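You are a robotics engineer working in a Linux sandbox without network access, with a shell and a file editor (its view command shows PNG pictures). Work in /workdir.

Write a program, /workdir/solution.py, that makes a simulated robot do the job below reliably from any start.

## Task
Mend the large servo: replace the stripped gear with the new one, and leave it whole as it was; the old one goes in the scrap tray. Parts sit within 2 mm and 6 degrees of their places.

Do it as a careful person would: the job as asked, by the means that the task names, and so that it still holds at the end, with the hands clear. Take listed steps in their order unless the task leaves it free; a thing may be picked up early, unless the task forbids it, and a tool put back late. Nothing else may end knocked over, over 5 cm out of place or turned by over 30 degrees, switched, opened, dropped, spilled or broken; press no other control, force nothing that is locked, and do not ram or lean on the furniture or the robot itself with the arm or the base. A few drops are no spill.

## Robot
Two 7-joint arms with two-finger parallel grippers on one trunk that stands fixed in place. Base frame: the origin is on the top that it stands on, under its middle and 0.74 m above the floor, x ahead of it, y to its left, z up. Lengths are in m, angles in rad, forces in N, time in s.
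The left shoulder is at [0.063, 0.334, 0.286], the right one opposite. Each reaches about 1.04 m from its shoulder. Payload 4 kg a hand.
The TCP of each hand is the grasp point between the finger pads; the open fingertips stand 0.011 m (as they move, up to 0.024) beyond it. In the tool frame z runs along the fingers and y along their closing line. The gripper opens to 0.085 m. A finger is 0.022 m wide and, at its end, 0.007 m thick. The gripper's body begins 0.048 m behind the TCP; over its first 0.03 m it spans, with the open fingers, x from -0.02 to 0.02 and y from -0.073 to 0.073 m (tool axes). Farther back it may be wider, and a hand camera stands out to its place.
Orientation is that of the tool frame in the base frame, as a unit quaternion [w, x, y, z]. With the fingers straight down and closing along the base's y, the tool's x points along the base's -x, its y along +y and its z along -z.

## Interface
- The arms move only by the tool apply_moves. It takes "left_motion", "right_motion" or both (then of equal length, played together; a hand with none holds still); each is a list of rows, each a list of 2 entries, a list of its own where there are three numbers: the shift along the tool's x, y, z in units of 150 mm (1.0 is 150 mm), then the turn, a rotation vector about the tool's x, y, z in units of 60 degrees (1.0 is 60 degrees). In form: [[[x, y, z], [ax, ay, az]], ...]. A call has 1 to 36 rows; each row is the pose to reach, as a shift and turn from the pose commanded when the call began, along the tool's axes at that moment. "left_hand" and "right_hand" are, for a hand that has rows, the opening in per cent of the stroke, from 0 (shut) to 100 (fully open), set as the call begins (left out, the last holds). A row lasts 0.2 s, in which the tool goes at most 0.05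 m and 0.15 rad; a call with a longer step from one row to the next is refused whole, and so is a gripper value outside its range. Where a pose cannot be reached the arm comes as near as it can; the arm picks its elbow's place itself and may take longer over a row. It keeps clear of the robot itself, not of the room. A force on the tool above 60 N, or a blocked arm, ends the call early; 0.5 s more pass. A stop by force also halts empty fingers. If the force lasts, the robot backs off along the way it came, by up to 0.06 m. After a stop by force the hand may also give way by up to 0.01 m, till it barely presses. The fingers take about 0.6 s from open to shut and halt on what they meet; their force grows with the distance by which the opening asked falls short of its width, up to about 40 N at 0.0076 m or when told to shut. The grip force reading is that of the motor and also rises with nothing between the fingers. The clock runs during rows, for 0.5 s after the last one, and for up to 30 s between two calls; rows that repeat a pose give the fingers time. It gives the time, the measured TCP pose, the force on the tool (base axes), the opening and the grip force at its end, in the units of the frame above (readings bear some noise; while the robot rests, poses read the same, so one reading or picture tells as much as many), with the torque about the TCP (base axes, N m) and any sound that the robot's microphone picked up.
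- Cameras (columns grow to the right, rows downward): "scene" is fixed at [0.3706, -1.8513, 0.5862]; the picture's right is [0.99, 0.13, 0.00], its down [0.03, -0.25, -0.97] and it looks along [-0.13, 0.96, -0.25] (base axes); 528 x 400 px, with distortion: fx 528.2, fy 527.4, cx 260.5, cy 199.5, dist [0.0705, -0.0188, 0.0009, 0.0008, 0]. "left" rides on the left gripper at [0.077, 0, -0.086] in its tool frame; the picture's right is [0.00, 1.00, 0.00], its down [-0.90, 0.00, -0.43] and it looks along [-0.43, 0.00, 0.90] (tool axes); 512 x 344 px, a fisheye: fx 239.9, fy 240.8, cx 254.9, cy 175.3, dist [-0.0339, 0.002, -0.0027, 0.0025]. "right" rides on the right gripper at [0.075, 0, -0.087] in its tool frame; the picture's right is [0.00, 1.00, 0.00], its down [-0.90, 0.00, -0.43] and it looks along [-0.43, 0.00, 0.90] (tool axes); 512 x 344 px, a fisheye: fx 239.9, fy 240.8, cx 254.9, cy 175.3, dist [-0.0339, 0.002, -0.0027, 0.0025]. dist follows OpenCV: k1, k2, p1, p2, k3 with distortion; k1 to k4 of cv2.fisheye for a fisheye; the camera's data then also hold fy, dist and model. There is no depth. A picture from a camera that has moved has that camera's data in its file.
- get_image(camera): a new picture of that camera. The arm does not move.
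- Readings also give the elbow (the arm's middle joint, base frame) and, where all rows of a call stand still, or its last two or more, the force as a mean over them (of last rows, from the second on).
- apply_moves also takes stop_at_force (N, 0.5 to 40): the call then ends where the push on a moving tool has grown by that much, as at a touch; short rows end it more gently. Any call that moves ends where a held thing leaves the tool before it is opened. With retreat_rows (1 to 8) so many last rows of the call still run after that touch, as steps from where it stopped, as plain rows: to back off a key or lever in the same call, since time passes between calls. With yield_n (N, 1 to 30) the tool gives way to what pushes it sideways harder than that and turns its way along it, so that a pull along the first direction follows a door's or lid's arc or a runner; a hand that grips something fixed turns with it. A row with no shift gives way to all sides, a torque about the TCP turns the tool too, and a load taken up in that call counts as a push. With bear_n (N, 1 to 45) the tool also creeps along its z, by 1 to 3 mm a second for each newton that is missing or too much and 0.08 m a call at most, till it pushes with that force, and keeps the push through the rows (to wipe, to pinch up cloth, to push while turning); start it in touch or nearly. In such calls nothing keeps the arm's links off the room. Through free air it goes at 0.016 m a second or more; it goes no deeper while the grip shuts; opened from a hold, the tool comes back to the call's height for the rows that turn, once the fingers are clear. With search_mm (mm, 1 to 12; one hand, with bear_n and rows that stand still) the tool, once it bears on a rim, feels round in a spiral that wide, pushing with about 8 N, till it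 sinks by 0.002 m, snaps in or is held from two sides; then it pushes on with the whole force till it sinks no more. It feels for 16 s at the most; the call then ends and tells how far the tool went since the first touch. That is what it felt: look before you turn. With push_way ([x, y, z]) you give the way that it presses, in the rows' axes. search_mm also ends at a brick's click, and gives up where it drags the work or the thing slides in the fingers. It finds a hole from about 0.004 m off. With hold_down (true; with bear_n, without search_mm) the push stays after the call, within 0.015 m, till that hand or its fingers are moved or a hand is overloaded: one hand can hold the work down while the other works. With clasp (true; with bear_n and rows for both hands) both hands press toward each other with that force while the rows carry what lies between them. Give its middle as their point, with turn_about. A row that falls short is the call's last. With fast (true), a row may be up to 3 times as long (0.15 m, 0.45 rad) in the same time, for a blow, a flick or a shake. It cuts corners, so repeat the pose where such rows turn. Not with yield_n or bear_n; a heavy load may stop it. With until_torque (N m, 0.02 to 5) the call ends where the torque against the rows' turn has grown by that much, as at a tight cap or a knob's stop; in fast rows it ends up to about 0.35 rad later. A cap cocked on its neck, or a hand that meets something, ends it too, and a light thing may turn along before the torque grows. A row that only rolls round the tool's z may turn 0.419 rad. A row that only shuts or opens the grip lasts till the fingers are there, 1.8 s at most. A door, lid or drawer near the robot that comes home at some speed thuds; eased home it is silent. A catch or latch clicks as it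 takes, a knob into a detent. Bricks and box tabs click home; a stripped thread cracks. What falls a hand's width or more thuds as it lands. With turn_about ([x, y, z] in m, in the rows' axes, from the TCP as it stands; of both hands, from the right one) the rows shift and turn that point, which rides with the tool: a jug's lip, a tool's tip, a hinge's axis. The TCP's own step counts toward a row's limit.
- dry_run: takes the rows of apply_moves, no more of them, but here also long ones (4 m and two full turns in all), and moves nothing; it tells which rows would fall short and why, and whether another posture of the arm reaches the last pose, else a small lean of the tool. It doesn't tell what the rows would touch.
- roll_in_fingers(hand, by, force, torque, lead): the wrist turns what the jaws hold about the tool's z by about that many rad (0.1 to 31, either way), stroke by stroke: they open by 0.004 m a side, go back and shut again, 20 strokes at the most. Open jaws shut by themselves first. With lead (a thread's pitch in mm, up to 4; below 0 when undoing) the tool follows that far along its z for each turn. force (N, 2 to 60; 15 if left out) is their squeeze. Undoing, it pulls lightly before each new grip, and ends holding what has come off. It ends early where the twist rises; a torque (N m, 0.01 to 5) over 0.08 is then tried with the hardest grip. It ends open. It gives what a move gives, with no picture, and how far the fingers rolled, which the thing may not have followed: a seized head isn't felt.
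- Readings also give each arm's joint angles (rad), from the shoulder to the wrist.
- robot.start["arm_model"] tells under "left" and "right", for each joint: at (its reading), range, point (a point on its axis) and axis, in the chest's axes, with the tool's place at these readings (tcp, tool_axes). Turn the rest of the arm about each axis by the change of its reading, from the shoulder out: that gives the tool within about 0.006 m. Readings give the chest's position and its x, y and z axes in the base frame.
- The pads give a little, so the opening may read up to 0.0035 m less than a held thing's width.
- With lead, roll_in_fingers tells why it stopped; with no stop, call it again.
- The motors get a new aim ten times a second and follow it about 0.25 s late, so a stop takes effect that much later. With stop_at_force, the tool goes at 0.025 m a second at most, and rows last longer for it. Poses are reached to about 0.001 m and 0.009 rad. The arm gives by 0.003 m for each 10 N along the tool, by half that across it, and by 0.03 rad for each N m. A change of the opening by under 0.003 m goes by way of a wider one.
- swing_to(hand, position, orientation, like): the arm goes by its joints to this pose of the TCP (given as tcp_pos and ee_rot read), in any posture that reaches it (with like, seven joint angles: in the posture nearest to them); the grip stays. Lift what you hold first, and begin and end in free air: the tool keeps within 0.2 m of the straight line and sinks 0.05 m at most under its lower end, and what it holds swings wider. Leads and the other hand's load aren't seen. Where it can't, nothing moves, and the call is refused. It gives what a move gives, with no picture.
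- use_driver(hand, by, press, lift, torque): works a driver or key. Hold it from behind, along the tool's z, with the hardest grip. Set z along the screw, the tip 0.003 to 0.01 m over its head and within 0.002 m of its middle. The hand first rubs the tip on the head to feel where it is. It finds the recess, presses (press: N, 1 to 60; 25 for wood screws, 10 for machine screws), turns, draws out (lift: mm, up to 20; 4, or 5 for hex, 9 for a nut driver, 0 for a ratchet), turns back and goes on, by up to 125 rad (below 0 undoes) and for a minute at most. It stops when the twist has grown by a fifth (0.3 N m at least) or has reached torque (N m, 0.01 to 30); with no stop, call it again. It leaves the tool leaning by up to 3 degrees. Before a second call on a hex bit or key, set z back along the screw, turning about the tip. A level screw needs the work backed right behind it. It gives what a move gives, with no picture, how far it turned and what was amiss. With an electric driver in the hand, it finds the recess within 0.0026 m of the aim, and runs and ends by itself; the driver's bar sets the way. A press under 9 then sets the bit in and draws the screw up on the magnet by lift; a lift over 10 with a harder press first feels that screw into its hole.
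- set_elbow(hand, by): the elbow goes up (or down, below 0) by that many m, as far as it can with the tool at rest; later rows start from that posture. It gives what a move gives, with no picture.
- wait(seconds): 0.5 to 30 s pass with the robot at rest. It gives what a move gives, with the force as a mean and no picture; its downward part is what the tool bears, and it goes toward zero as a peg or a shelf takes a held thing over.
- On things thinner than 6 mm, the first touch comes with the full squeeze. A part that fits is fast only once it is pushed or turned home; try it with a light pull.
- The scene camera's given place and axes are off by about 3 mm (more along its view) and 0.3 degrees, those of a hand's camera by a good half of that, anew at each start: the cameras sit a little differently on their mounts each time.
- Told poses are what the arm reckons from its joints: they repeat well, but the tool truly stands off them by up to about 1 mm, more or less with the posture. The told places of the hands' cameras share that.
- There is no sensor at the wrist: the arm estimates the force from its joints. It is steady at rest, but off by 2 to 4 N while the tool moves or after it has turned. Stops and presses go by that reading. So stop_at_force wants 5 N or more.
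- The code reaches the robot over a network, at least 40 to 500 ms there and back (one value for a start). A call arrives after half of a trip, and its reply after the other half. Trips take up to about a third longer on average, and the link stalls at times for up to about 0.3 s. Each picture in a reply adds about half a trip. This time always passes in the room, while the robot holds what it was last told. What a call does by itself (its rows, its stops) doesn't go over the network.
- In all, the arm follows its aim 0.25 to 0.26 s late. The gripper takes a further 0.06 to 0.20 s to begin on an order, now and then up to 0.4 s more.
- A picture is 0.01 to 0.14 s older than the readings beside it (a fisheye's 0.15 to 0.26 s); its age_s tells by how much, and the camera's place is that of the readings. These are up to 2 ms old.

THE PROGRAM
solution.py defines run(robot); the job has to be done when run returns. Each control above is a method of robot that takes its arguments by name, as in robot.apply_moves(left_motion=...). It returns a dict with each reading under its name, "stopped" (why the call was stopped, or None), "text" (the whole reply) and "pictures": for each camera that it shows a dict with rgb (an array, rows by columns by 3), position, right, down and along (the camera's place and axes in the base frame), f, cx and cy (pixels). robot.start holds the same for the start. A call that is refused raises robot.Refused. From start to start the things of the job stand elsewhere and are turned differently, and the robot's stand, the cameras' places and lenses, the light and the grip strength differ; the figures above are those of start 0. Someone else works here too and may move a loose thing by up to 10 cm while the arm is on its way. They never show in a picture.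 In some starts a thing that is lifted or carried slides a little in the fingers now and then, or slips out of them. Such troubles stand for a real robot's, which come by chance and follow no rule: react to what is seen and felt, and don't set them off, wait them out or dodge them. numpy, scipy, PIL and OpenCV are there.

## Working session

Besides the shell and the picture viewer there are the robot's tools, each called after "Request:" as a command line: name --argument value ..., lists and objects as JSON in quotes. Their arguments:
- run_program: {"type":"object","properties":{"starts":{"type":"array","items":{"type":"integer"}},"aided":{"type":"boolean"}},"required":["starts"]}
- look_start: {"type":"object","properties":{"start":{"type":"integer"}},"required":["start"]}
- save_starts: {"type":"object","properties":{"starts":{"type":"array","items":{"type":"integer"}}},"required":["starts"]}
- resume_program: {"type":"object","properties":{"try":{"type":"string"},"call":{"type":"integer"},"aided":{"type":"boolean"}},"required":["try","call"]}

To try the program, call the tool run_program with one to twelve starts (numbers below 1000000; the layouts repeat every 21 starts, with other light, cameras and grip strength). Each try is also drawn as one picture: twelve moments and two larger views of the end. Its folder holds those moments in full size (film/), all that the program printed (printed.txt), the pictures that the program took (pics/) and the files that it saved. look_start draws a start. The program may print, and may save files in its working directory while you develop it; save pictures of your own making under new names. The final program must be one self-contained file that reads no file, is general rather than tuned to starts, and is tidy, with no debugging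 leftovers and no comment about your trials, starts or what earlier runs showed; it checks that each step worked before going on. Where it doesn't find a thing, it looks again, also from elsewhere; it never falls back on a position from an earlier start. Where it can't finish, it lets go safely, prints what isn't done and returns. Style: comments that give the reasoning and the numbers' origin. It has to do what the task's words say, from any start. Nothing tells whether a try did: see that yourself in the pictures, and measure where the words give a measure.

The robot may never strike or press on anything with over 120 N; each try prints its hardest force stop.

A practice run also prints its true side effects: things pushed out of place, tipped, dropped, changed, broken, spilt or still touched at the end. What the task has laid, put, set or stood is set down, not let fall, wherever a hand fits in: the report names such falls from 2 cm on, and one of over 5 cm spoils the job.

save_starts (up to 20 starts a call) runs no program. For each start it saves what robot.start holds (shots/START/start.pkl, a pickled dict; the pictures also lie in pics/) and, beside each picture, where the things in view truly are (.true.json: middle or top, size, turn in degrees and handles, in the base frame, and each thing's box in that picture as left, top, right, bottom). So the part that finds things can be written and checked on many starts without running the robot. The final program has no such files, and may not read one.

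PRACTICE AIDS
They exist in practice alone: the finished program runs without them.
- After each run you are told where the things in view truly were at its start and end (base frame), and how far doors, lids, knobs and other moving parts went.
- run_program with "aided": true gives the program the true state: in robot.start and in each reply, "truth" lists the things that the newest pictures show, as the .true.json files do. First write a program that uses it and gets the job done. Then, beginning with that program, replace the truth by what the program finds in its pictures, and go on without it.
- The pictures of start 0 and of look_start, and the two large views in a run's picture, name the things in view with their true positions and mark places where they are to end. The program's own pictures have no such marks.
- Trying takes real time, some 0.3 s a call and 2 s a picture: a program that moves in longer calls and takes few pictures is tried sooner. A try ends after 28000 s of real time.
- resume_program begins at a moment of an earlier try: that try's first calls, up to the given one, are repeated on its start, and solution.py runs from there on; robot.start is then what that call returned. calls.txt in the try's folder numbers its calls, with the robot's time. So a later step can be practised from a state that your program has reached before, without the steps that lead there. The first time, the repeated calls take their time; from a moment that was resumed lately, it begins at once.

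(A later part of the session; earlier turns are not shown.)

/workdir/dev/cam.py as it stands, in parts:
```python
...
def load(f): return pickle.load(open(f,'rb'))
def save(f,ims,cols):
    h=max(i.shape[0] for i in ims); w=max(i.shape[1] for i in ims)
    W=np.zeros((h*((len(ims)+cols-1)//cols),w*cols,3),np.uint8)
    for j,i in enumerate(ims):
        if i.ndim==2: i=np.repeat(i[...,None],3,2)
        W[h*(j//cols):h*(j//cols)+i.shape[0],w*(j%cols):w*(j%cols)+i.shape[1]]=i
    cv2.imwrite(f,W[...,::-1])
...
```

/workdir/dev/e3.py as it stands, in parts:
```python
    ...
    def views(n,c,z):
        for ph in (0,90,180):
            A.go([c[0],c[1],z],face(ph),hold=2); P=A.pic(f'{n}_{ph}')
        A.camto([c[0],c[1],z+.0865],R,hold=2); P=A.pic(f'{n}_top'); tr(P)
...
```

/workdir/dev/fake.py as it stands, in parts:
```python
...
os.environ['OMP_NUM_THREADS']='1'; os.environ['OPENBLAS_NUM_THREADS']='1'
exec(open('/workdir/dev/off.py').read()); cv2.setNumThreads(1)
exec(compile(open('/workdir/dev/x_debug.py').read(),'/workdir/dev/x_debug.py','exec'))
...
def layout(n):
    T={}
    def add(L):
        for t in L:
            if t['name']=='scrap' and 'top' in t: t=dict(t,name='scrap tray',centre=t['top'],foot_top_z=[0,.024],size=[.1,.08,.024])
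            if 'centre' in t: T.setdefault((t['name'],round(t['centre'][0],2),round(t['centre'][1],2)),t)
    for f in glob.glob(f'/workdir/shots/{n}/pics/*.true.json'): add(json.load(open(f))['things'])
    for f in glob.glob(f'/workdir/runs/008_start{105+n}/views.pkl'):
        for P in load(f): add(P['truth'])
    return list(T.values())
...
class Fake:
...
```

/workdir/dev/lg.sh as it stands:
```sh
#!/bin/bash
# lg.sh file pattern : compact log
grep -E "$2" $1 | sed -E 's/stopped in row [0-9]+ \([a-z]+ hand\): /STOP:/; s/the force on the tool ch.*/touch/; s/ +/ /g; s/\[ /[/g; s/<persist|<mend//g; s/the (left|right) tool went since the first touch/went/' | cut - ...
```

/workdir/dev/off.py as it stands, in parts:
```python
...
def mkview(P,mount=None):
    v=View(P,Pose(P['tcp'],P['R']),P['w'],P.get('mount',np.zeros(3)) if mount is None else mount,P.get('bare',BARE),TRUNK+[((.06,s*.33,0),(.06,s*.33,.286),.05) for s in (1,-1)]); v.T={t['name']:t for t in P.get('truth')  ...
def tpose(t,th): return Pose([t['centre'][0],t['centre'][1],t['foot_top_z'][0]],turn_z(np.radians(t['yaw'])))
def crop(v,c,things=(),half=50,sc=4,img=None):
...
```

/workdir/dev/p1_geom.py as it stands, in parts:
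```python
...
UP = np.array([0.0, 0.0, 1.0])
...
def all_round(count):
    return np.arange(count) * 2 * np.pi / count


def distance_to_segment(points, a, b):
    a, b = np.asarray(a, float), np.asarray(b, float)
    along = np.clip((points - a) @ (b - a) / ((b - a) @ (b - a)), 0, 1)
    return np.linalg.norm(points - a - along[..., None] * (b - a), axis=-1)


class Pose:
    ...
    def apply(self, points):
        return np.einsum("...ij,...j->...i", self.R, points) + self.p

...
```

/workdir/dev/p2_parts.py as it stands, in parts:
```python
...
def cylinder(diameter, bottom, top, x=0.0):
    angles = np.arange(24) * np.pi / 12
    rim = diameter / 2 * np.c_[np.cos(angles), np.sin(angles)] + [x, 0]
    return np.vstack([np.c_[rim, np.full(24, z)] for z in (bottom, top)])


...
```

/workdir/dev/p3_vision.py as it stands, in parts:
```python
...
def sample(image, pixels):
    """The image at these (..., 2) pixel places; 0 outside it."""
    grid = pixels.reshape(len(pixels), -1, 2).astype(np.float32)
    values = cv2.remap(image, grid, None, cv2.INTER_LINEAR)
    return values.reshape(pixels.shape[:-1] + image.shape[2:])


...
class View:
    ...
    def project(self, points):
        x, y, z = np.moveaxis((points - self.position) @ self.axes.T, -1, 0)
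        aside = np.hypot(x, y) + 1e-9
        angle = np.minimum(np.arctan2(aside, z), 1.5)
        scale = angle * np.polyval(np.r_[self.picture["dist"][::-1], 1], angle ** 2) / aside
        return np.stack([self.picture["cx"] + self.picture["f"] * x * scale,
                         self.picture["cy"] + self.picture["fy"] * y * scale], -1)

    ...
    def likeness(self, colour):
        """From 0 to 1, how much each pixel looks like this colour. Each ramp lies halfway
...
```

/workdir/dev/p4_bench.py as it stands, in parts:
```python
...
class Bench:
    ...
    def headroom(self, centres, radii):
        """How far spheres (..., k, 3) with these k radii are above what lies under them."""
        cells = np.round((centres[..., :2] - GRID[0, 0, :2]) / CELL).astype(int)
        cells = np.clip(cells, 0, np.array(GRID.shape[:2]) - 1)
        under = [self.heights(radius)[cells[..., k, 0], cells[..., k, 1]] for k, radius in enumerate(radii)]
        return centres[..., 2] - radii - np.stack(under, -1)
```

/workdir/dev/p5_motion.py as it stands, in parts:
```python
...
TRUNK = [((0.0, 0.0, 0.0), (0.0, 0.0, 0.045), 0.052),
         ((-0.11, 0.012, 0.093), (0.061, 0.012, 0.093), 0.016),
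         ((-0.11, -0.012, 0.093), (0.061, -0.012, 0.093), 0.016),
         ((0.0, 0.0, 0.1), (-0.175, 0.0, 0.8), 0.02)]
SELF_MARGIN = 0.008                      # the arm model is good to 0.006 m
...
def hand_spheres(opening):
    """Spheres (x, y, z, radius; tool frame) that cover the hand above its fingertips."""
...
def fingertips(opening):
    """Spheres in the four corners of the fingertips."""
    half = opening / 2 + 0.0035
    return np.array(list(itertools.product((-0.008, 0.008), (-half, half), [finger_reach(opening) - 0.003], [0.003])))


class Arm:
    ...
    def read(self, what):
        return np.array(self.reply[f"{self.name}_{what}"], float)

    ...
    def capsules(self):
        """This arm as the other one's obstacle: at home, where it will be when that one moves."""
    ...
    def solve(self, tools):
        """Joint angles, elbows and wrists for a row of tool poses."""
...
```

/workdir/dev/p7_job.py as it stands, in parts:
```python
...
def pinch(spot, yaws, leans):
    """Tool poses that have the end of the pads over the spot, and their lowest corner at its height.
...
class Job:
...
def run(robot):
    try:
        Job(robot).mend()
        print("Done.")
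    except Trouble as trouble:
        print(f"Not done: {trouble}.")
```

```bash
cd /workdir && cat > /tmp/dbg.py <<'E'
import sys; sys.argv=['x']
src=open('/workdir/dev/fake.py').read().split("if __name__")[0]; exec(src)
n=0
def take(s,part,arms,_t=Job.take):
    if part is s.new:
        for arm in s.arms[:1]:
            print(arm.name,part.pose.p,part.pose.axis)
            for lean in (0,.35,-.35,.6,-.6,.9,-.9):
                yaws=all_round(24); g=pinch(part.tips*UP,yaws,np.full(24,lean)); T=part.pose*g; op=.03
                ang,el,wr=arm.solve(T); sp=hand_spheres(op); H=T[:,None].apply(sp[:,:3])
                gaps=np.hstack([distance_to_segment(H,a,b)-sp[:,3]-r for a,b,r in TRUNK+arm.other.capsules()]).min(1)-SELF_MARGIN
                hr=s.bench.headroom(H,sp[:,3]).min(1); tp=fingertips(op); ht=s.bench.headroom(T[:,None].apply(tp[:,:3]),tp[:,3]).min(1)
                room=arm.room(T,op)
                print(lean,' '.join(('J' if r==-1 else '')+('S' if a<0 else '')+('H' if b<0 else '')+('T' if c<0 else '')+('a' if -1<r<0 and a>0 and b>0 else '') or 'ok' for r,a,b,c in zip(room,gaps,hr,ht)))
            print(np.degrees(T.yaw).round())
        raise SystemExit
    return _t(s,part,arms)
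Job.take=take
os.chdir('/tmp/fake/0'); run(Fake(0,None))
E
python3 /tmp/dbg.py | head -12; dev/lg.sh runs/014_start137/log.txt "best_fit|TROUBLE|calibrated|confirm|found" | head; for s in 126 129 138; do dev/lg.sh runs/014_start$s/log.txt "best_fit|calibrated|confirm|holding|search<ins" 200; echo; done
```

```text
left [ 0.1 -0.2  0. ] [-0.4 -0.   0.9]
0 SH SH SH JSH JSH JSHT SH SH SHT SH SH SH SH SH SH SH SH SHT SH SH SHT SH SH SH
0.35 SH SH SH JSH JSH JSH JSH SH SH SH SH SH SH SH SH H H H SH SH SH SH SH SH
-0.35 S S SH H JH H H H H H H SH SH SH SH SH SH SH SH SH S S S S
0.6 SH SH SH JSH JSH JSH JSH JSH S S S S S S ok H JH H SH H JH H H H
-0.6 S S ok ok JH H SH H JH H H H SH SH SH JSH JSH JSH JSH JS S S S S
0.9 H JSH JSH JSH JSH JSH JS JSH JSH JS SH SH SH H H ok H SH SH SH SH JH H H
-0.9 SH H H J H SH SH SH SH JH H H H JSH JSH JSH JSH JSH JS JSH JSH JS SH SH
[   0.   11.   21.   32.   42.   53.   64.   75.   88.  102.  121.  146.  179. -147. -121. -102.  -88.  -75.  -64.  -53.  -42.  -32.  -21.  -10.]
/dev/p7_job.py", line 311, in mend
    self.persist(self.mount, part)
    ~~~~~~~~~~~~^^^^^^^^^^^^^^^^^^
[18 50s] calibrated right [0.1 -1. -1.8] [177.8 30.4 0. ] yaw -90.2 tilt 0.0 TRUE [0.177, 0.03, 0.062] z [0.049, 0.075] yaw -90.0 tilt 0
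[22 58s] best_fit scrap tray [275.3 76.4 0. ] yaw 103.8 tilt 0.0 match 0.97 TRUE [0.274, 0.076, 0.012] z [0.0, 0.024] yaw -76.0 tilt 0
[30 80s] best_fit new gear [126.9 7.2 4.9] yaw 1.1 tilt 17.2 match 0.84 TRUE [0.124, 0.007, 0.011] z [0.0, 0.023] yaw 0.0 tilt 20
[30 80s] found new gear [126.9 7.2 4.9] yaw 1.1 tilt 17.2 TRUE [0.124, 0.007, 0.011] z [0.0, 0.023] yaw 0.0 tilt 20
[73 166s] confirm scrap tray True [275. 76.1 0. ] yaw 103.8 tilt 0.0 match 0.88 TRUE [0.274, 0.076, 0.012] z [0.0, 0.024] yaw -76.0 tilt 0
[80 181s] confirm new gear False [126.9 7.2 4.9] yaw 1.1 tilt 17.2 match 0.00 TRUE [0.071, -0.013, 0.008] z [0.0, 0.016] yaw -5.0 tilt 0
[80 181s] TROUBLE the new gear is no longer where it was | []
[95 210s] best_fit new gear [180.7 103.5 15.4] yaw 60.1 tilt 96.1 match 0.25 TRUE [0.071, -0.013, 0.008] z [0.0, 0.016] yaw -5.0 tilt 0
[103 231s] best_fit new gear [72.7 -12.4 1.5] yaw -0.3 tilt 11.5 match 0.86 TRUE [0.071, -0.013, 0.008] z [0.0, 0.016] yaw -5.0 tilt 0
[103 231s] found new gear [72.7 -12.4 1.5] yaw -0.3 tilt 11.5 TRUE [0.071, -0.013, 0.008] z [0.0, 0.016] yaw -5.0 tilt 0
[20 53s] calibrated left [0.2 1.5 -4. ] [123.4 -229.9 0. ] yaw 89.9 tilt 0.0 TRUE [0.123, -0.23, 0.062] z [0.049, 0.075] yaw 90.0 tilt 0
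[24 61s] best_fit scrap tray [262. -111.8 0. ] yaw 113.8 tilt 0.0 match 0.97 TRUE [0.262, -0.112, 0.012] z [0.0, 0.024] yaw 114.0 tilt 0
[32 80s] best_fit new gear [116.7 -158.5 12.7] yaw 135.0 tilt 90.2 match 0.25 TRUE [0.071, -0.227, 0.012] z [-0.001, 0.025] yaw 65.0 tilt 22
[38 91s] best_fit new gear [123.8 -299. 9.6] yaw -119.6 tilt 46.9 match 0.41 TRUE [0.071, -0.227, 0.012] z [-0.001, 0.025] yaw 65.0 tilt 22
[44 108s] best_fit new gear [-12.8 -172.4 7. ] yaw -60.1 tilt 41.8 match 0.61 TRUE [0.071, -0.227, 0.012] z [-0.001, 0.025] yaw 65.0 tilt 22
[88 197s] look 24 left holding [261.8 -111.1 53.6] yaw 89.7 tilt 0.3 TRUE [0.262, -0.112, 0.061] z [0.053, 0.069] yaw 68.0 tilt 1
[88 197s] confirm scrap tray True [262.2 -113. 0. ] yaw 114.4 tilt 0.0 match 0.90 TRUE [0.262, -0.112, 0.012] z [0.0, 0.024] yaw 114.0 tilt 0

[19 46s] calibrated right [-0.5 -0. -0.3] [176.2 31.5 0. ] yaw -90.1 tilt 0.0 TRUE [0.177, 0.03, 0.062] z [0.049, 0.075] yaw -90.0 tilt 0
[23 54s] best_fit scrap tray [67. -149.3 0. ] yaw 88.1 tilt 0.0 match 0.96 TRUE [0.067, -0.151, 0.012] z [0.0, 0.024] yaw -92.0 tilt 0
[30 70s] best_fit new gear [118.4 220.4 12.8] yaw 121.0 tilt 16.8 match 0.83 TRUE [0.119, 0.22, 0.02] z [0.012, 0.028] yaw -101.0 tilt 0
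[73 156s] look 17 right holding [66.5 -149.9 56.5] yaw -89.8 tilt 11.5 TRUE [0.067, -0.15, 0.064] z [0.054, 0.075] yaw -90.0 tilt 12
[73 156s] confirm scrap tray True [67.3 -153. 0. ] yaw 87.7 tilt 0.0 match 0.95 TRUE [0.067, -0.151, 0.012] z [0.0, 0.024] yaw -92.0 tilt 0
[79 169s] confirm new gear True [118.2 220.4 12.8] yaw 121.0 tilt 16.8 match 0.83 TRUE [0.119, 0.22, 0.02] z [0.012, 0.028] yaw -101.0 tilt 0
[90 192s] confirm new gear True [240.2 239.3 0. ] yaw 92.3 tilt 0.0 match 0.89 TRUE [0.242, 0.238, 0.008] z [0.0, 0.016] yaw -131.0 tilt 0
[96 203s] look 20 right holding [175.9 34.5 102.1] yaw 179.8 tilt 0.5 TRUE [0.177, 0.035, 0.11] z [0.102, 0.117] yaw -43.0 tilt 0
[100 214s] r search<insert<mount 5 [175.4 31.9 83.4] yaw 74.9 tilt 179.4 err [0. 0. 0.] F [-1. -0.1 2.7] w 10.5 elb 23 went: [-0.0002, -0.0021, -0.016] STOP:it sank and bears again, or is held fro
[104 219s] confirm output gear True [259.5 -40.1 0. ] yaw -120.1 tilt 0.0 match 0.93 TRUE [0.26, -0.041, 0.017] z [0.0, 0.034] yaw -120.0 tilt 0
[110 229s] look 22 right holding [176.1 16. 102.4] yaw -90.2 tilt 0.2 TRUE [0.177, 0.015, 0.119] z [0.102, 0.136] yaw -90.0 tilt 0
[117 240s] confirm gear cover True [279.5 139.5 0. ] yaw -89.9 tilt 0.0 match 0.97 TRUE [0.281, 0.139, 0.013] z [0.0, 0.026] yaw -90.0 tilt 0
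[123 251s] look 24 right holding [176.4 32.3 99.1] yaw -89.9 tilt 0.2 TRUE [0.178, 0.032, 0.112] z [0.099, 0.125] yaw -90.0 tilt 0
[127 265s] r search<insert<mount 5 [176.1 18.4 80.1] yaw 89.8 tilt 178.9 err [0. 0. 0.] F [0.9 0.1 -0.1] w 36.0 elb 42 went: [0.0, -0.0015, -0.0083] heard: snap STOP:it sank and bears again, or is hel
[131 271s] confirm drive wheel True [279.2 20.2 0. ] yaw -120.3 tilt 0.0 match 0.93 TRUE [0.28, 0.019, 0.008] z [0.0, 0.015] yaw -121.0 tilt 0
[137 281s] look 26 right holding [176.5 15.9 127.9] yaw -90.3 tilt 0.1 TRUE [0.177, 0.015, 0.135] z [0.127, 0.144] yaw -91.0 tilt 2

[19 45s] calibrated right [0.1 0.4 0.9] [127.2 79.9 -0. ] yaw -90.2 tilt 0.0 TRUE [0.127, 0.08, 0.062] z [0.049, 0.075] yaw -90.0 tilt 0
[23 53s] best_fit scrap tray [143.6 -132. 0. ] yaw 108.5 tilt 0.0 match 0.97 TRUE [0.144, -0.131, 0.012] z [0.0, 0.024] yaw -71.0 tilt 0
[31 71s] best_fit new gear [51. 131.2 8.9] yaw -0.6 tilt 45.5 match 0.86 TRUE [0.056, 0.134, 0.014] z [-0.003, 0.031] yaw 162.0 tilt 44
[74 150s] look 17 right holding [142.9 -133.4 57.1] yaw -120.4 tilt 11.4 TRUE [0.143, -0.132, 0.065] z [0.055, 0.075] yaw -101.0 tilt 11
[74 150s] confirm scrap tray True [143.6 -131.9 0. ] yaw 108.6 tilt 0.0 match 0.96 TRUE [0.144, -0.131, 0.012] z [0.0, 0.024] yaw -71.0 tilt 0
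[81 164s] confirm new gear True [51.1 131.3 8.9] yaw -1.0 tilt 45.5 match 0.89 TRUE [0.056, 0.134, 0.014] z [-0.003, 0.031] yaw 162.0 tilt 44
[92 185s] confirm new gear True [219.5 119.7 0. ] yaw 33.3 tilt 0.0 match 0.89 TRUE [0.22, 0.12, 0.008] z [0.0, 0.016] yaw -164.0 tilt 0
[98 196s] look 20 right holding [126.3 82.6 102.3] yaw 134.8 tilt 0.2 TRUE [0.126, 0.083, 0.11] z [0.103, 0.118] yaw -63.0 tilt 0
[105 207s] confirm output gear True [219.5 59.2 0. ] yaw -90.1 tilt 0.0 match 0.94 TRUE [0.22, 0.061, 0.017] z [0.0, 0.034] yaw -90.0 tilt 0
[111 216s] look 22 right holding [127. 63.4 101.5] yaw -90.1 tilt 0.0 TRUE [0.127, 0.065, 0.119] z [0.102, 0.136] yaw -91.0 tilt 0
[118 227s] confirm gear cover True [179.4 217.9 0. ] yaw -90.4 tilt 0.0 match 0.96 TRUE [0.179, 0.22, 0.013] z [0.0, 0.026] yaw -90.0 tilt 0
[124 238s] look 24 right holding [126.6 79.6 98.9] yaw -90.4 tilt 0.0 TRUE [0.126, 0.081, 0.112] z [0.099, 0.125] yaw -90.0 tilt 0
[128 251s] r search<insert<mount 5 [129.5 63.9 82.3] yaw 90.2 tilt 179.2 err [0. 0. 0.] F [-1.3 1.1 -1.2] w 36.0 elb 28 went: [0.0024, -0.003, -0.0056] STOP:it sank and bears again, or is held fro
[131 258s] r search<insert<mount 5 [127.5 65.2 79.7] yaw 90.2 tilt 179.6 err [0. 0. 0.] F [0.6 0.3 -0.5] w 36.0 elb 28 went: [0.0, -0.0024, -0.0028] heard: snap STOP:it sank and bears again, or is hel
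[135 264s] confirm drive wheel True [199.5 -22.5 0. ] yaw -120.1 tilt 0.0 match 0.95 TRUE [0.199, -0.021, 0.008] z [0.0, 0.015] yaw -120.0 tilt 0
[141 273s] look 26 right holding [126.7 63.6 127.9] yaw -90.4 tilt 0.4 TRUE [0.126, 0.065, 0.136] z [0.128, 0.143] yaw -91.0 tilt 1
```

```bash
cd /workdir && cat > dev/vv.py <<'E'
# vv.py run views name [half] [sc]: crops round a true thing (or whole views with name '-')
import sys; A=sys.argv[1:]
exec(open('/workdir/dev/off.py').read())
V=load(glob.glob(f'/workdir/runs/{A[0]}*/views.pkl')[-1] if not A[0].startswith('/') else A[0]+'/views.pkl'); idx=eval(f'np.r_[{A[1]}]'); ims=[]
for i in idx:
    v=mkview(V[i])
    if A[2]=='-': im=cv2.resize(v.picture['rgb'],None,fx=float(A[3]),fy=float(A[3]),interpolation=cv2.INTER_AREA)
    else:
        c=next((t['centre'] for P in V[i::-1]+V[i:] for t in P['truth'] or [] if t['name']==A[2]),None) if A[2][0].isalpha() else eval(A[2])
        im=crop(v,c,half=int(A[3]),sc=float(A[4]))
    im=im.copy(); cv2.putText(im,str(i),(3,14),0,.5,(255,255,0),1); ims.append(im)
cols=max(1,1300//ims[0].shape[1]); ims+=[0*ims[0]]*(-len(ims)%cols)
save('/tmp/v.png',np.vstack([np.hstack(ims[i:i+cols]) for i in range(0,len(ims),cols)]))
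E
grep -n "def save" -A3 dev/cam.py; python3 dev/vv.py 014_start126 2:20 - .62
```

```text
37:def save(f,ims,cols):
38-    h=max(i.shape[0] for i in ims); w=max(i.shape[1] for i in ims)
39-    W=np.zeros((h*((len(ims)+cols-1)//cols),w*cols,3),np.uint8)
40-    for j,i in enumerate(ims):Traceback (most recent call last):
  File "/workdir/dev/vv.py", line 13, in <module>
    save('/tmp/v.png',np.vstack([np.hstack(ims[i:i+cols]) for i in range(0,len(ims),cols)]))
    ~~~~^^^^^^^^^^^^^^^^^^^^^^^^^^^^^^^^^^^^^^^^^^^^^^^^^^^^^^^^^^^^^^^^^^^^^^^^^^^^^^^^^^^^
TypeError: save() missing 1 required positional argument: 'cols'
```

```bash
cd /workdir && sed -i '$d' dev/vv.py && echo "save('/tmp/v.png',ims,cols)" >> dev/vv.py && python3 dev/vv.py 014_start126 2:20 - .62
```

```text
(no output)
```

View /tmp/v.png

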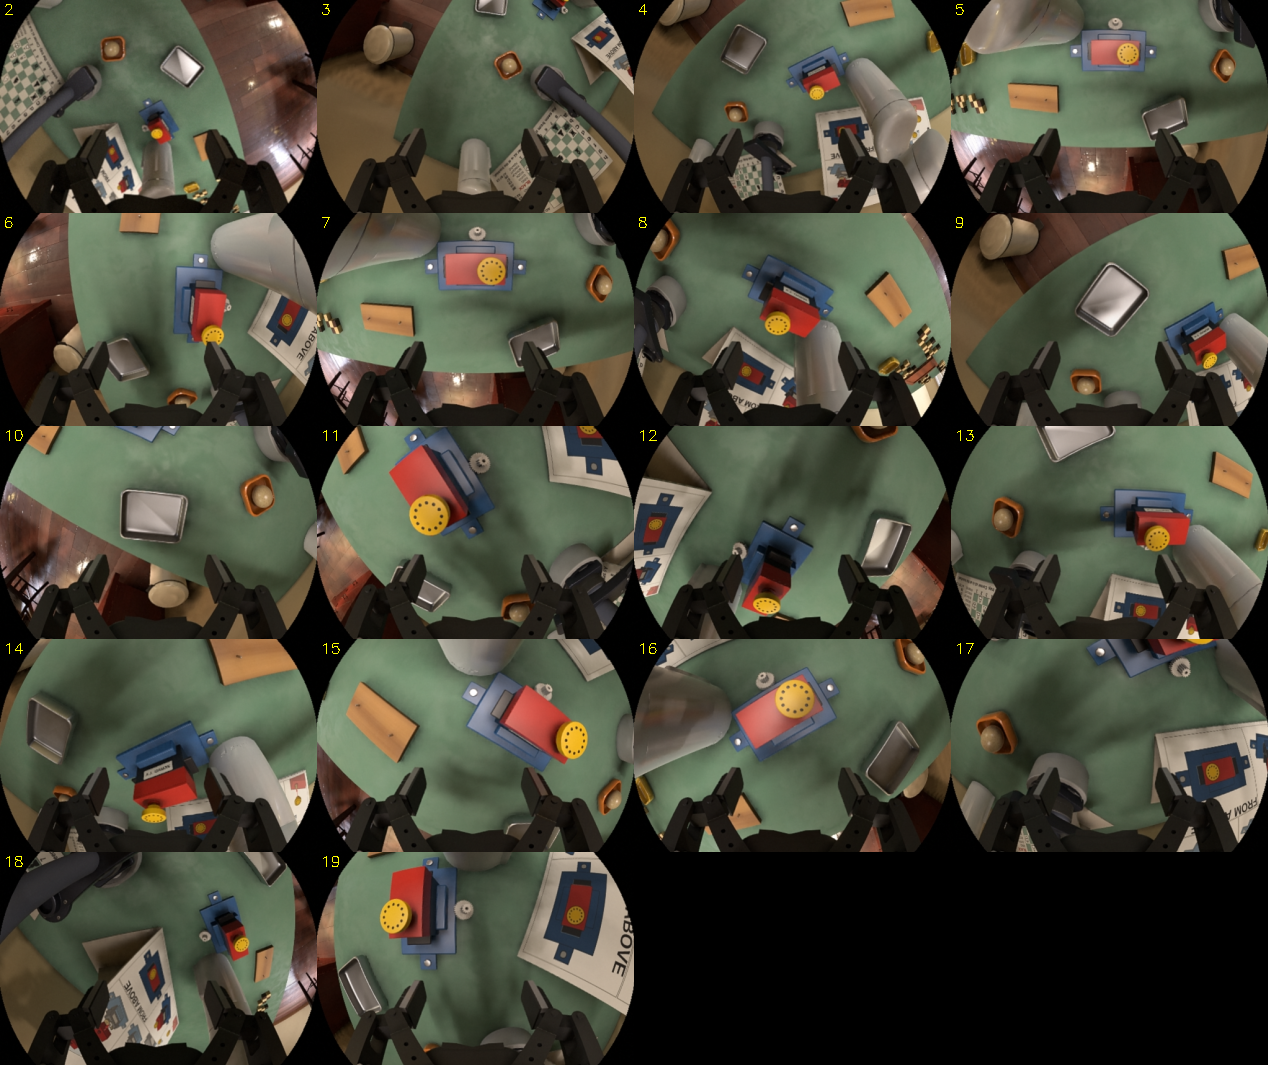

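```bash
cd /workdir && cat > /tmp/b.py <<'E'
exec(open('/workdir/dev/off.py').read())
ims=[]
def add(run,i,name,half=30):
    V=load(glob.glob(f'/workdir/runs/{run}/views.pkl')[0]); v=mkview(V[i]); c=v.T[name]['centre']
    sc=90/half
    ims.append(np.vstack([crop(v,c,half=half,sc=sc),crop(v,c,half=half,sc=sc,img=np.clip(v.bright/2,0,1)),crop(v,c,half=half,sc=sc,img=v.likeness({'new gear':'neutral','stripped gear':'neutral','gear cover':'red'}.get(name,'yellow')))]))
for run,i in (('014_start126',11),('014_start126',19),('014_start126',16),('011_start106',10),('011_start106',18),('011_start109',10),('014_start129',10),('014_start129',11),('014_start137',11),('014_start138',10)): add(run,i,'new gear',25)
add('011_start106',22,'gear cover',60); add('011_start106',23,'gear cover',60); add('011_start106',20,'output gear',35);add('014_start129',25,'drive wheel',35)
save('/tmp/v.png',ims,7)
E
python3 /tmp/b.py
```

```text
(no output)
```

View /tmp/v.png

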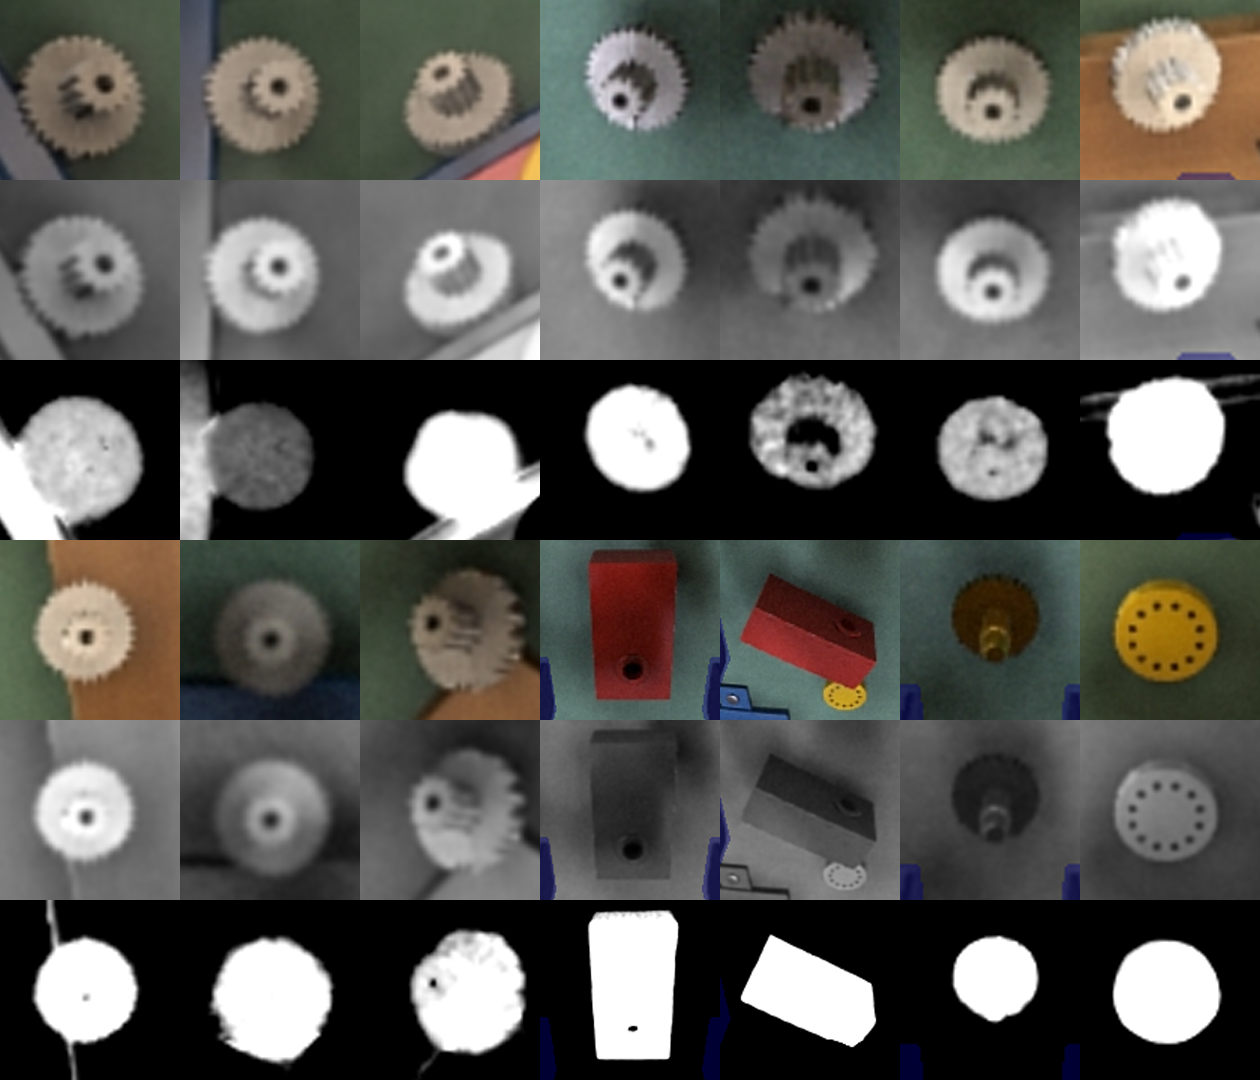

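```bash
cd /workdir && cat > /tmp/b.py <<'E'
exec(open('/workdir/dev/off.py').read())
ims=[]
for run in ('011_start106','011_start107','014_start129','014_start126','014_start137','014_start138'):
    V=load(f'/workdir/runs/{run}/views.pkl'); row=[]
    def first(f): return next((P for P in V if f(P,{t['name']:t for t in P['truth'] or []})),None)
    sv=lambda P: P['poses']['servo'][0]+[0,0,.06]
    z=lambda T,n: T[n]['centre'][2] if n in T else -1
    a=first(lambda P,T:'gear cover' in P['poses'] and P['poses']['gear cover'][0][2]<.01)
    b=first(lambda P,T:'output gear' in P['poses'] and P['poses']['output gear'][0][2]<.01)
    c=first(lambda P,T:P['part']=='stripped gear'); d=first(lambda P,T:P['part']=='new gear'); e=first(lambda P,T:P['part']=='output gear')
    for P in (a,b): row.append(crop(mkview(P),sv(P),half=60,sc=1.75))
    row.append(crop(mkview(c),c['tcp']-[0,0,.05],half=70,sc=1.5))
    for P in (d,e): row.append(crop(mkview(P),sv(P)+[0,0,.02],half=60,sc=1.75) if P else 0*row[0])
    L=[(np.linalg.norm(P['position']-t['centre']),i,t['centre']) for i,P in enumerate(V) for t in P['truth'] or [] if t['name']=='stripped gear' and t['centre'][2]<.02]
    row.append(crop(mkview(V[min(L)[1]]),min(L)[2],half=42,sc=2.5) if L else 0*row[0])
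    ims+=row
save('/tmp/v.png',ims,6)
# colour statistics
S={}
for f in glob.glob('/workdir/runs/0[01]*/views.pkl'):
    for P in load(f):
        if not P.get('truth') or 'tcp' not in P: continue
        v=mkview(P)
        for n in ('new gear','stripped gear'):
            t=v.T.get(n)
            if t and t['tilt']<3 and np.linalg.norm(v.position-t['centre'])<.25 and (n=='new gear' or P.get('part')==n):
                pts=tpose(t,0).apply(cylinder(.018,.006,.006)); px=v.project(pts)
                if sample(v.seen,px).mean()>.9:
                    rg,gb,b=[np.median(sample(a,px)) for a in(v.red_green,v.green_blue,v.bright)]; S.setdefault(n,[]).append(((gb-rg)/2,rg+gb,b))
for n in S: print(n,len(S[n]),np.percentile(S[n],[2,10,25,50,75,90,98],axis=0).T)
E
python3 /tmp/b.py
```

```text
new gear 61 [[-0.54 -0.46  0.02  0.04  0.06  0.06  0.1 ]
 [ 0.01  0.05  0.08  0.11  1.04  1.75  2.02]
 [ 0.3   0.51  0.99  1.27  1.72  2.    2.15]]
```

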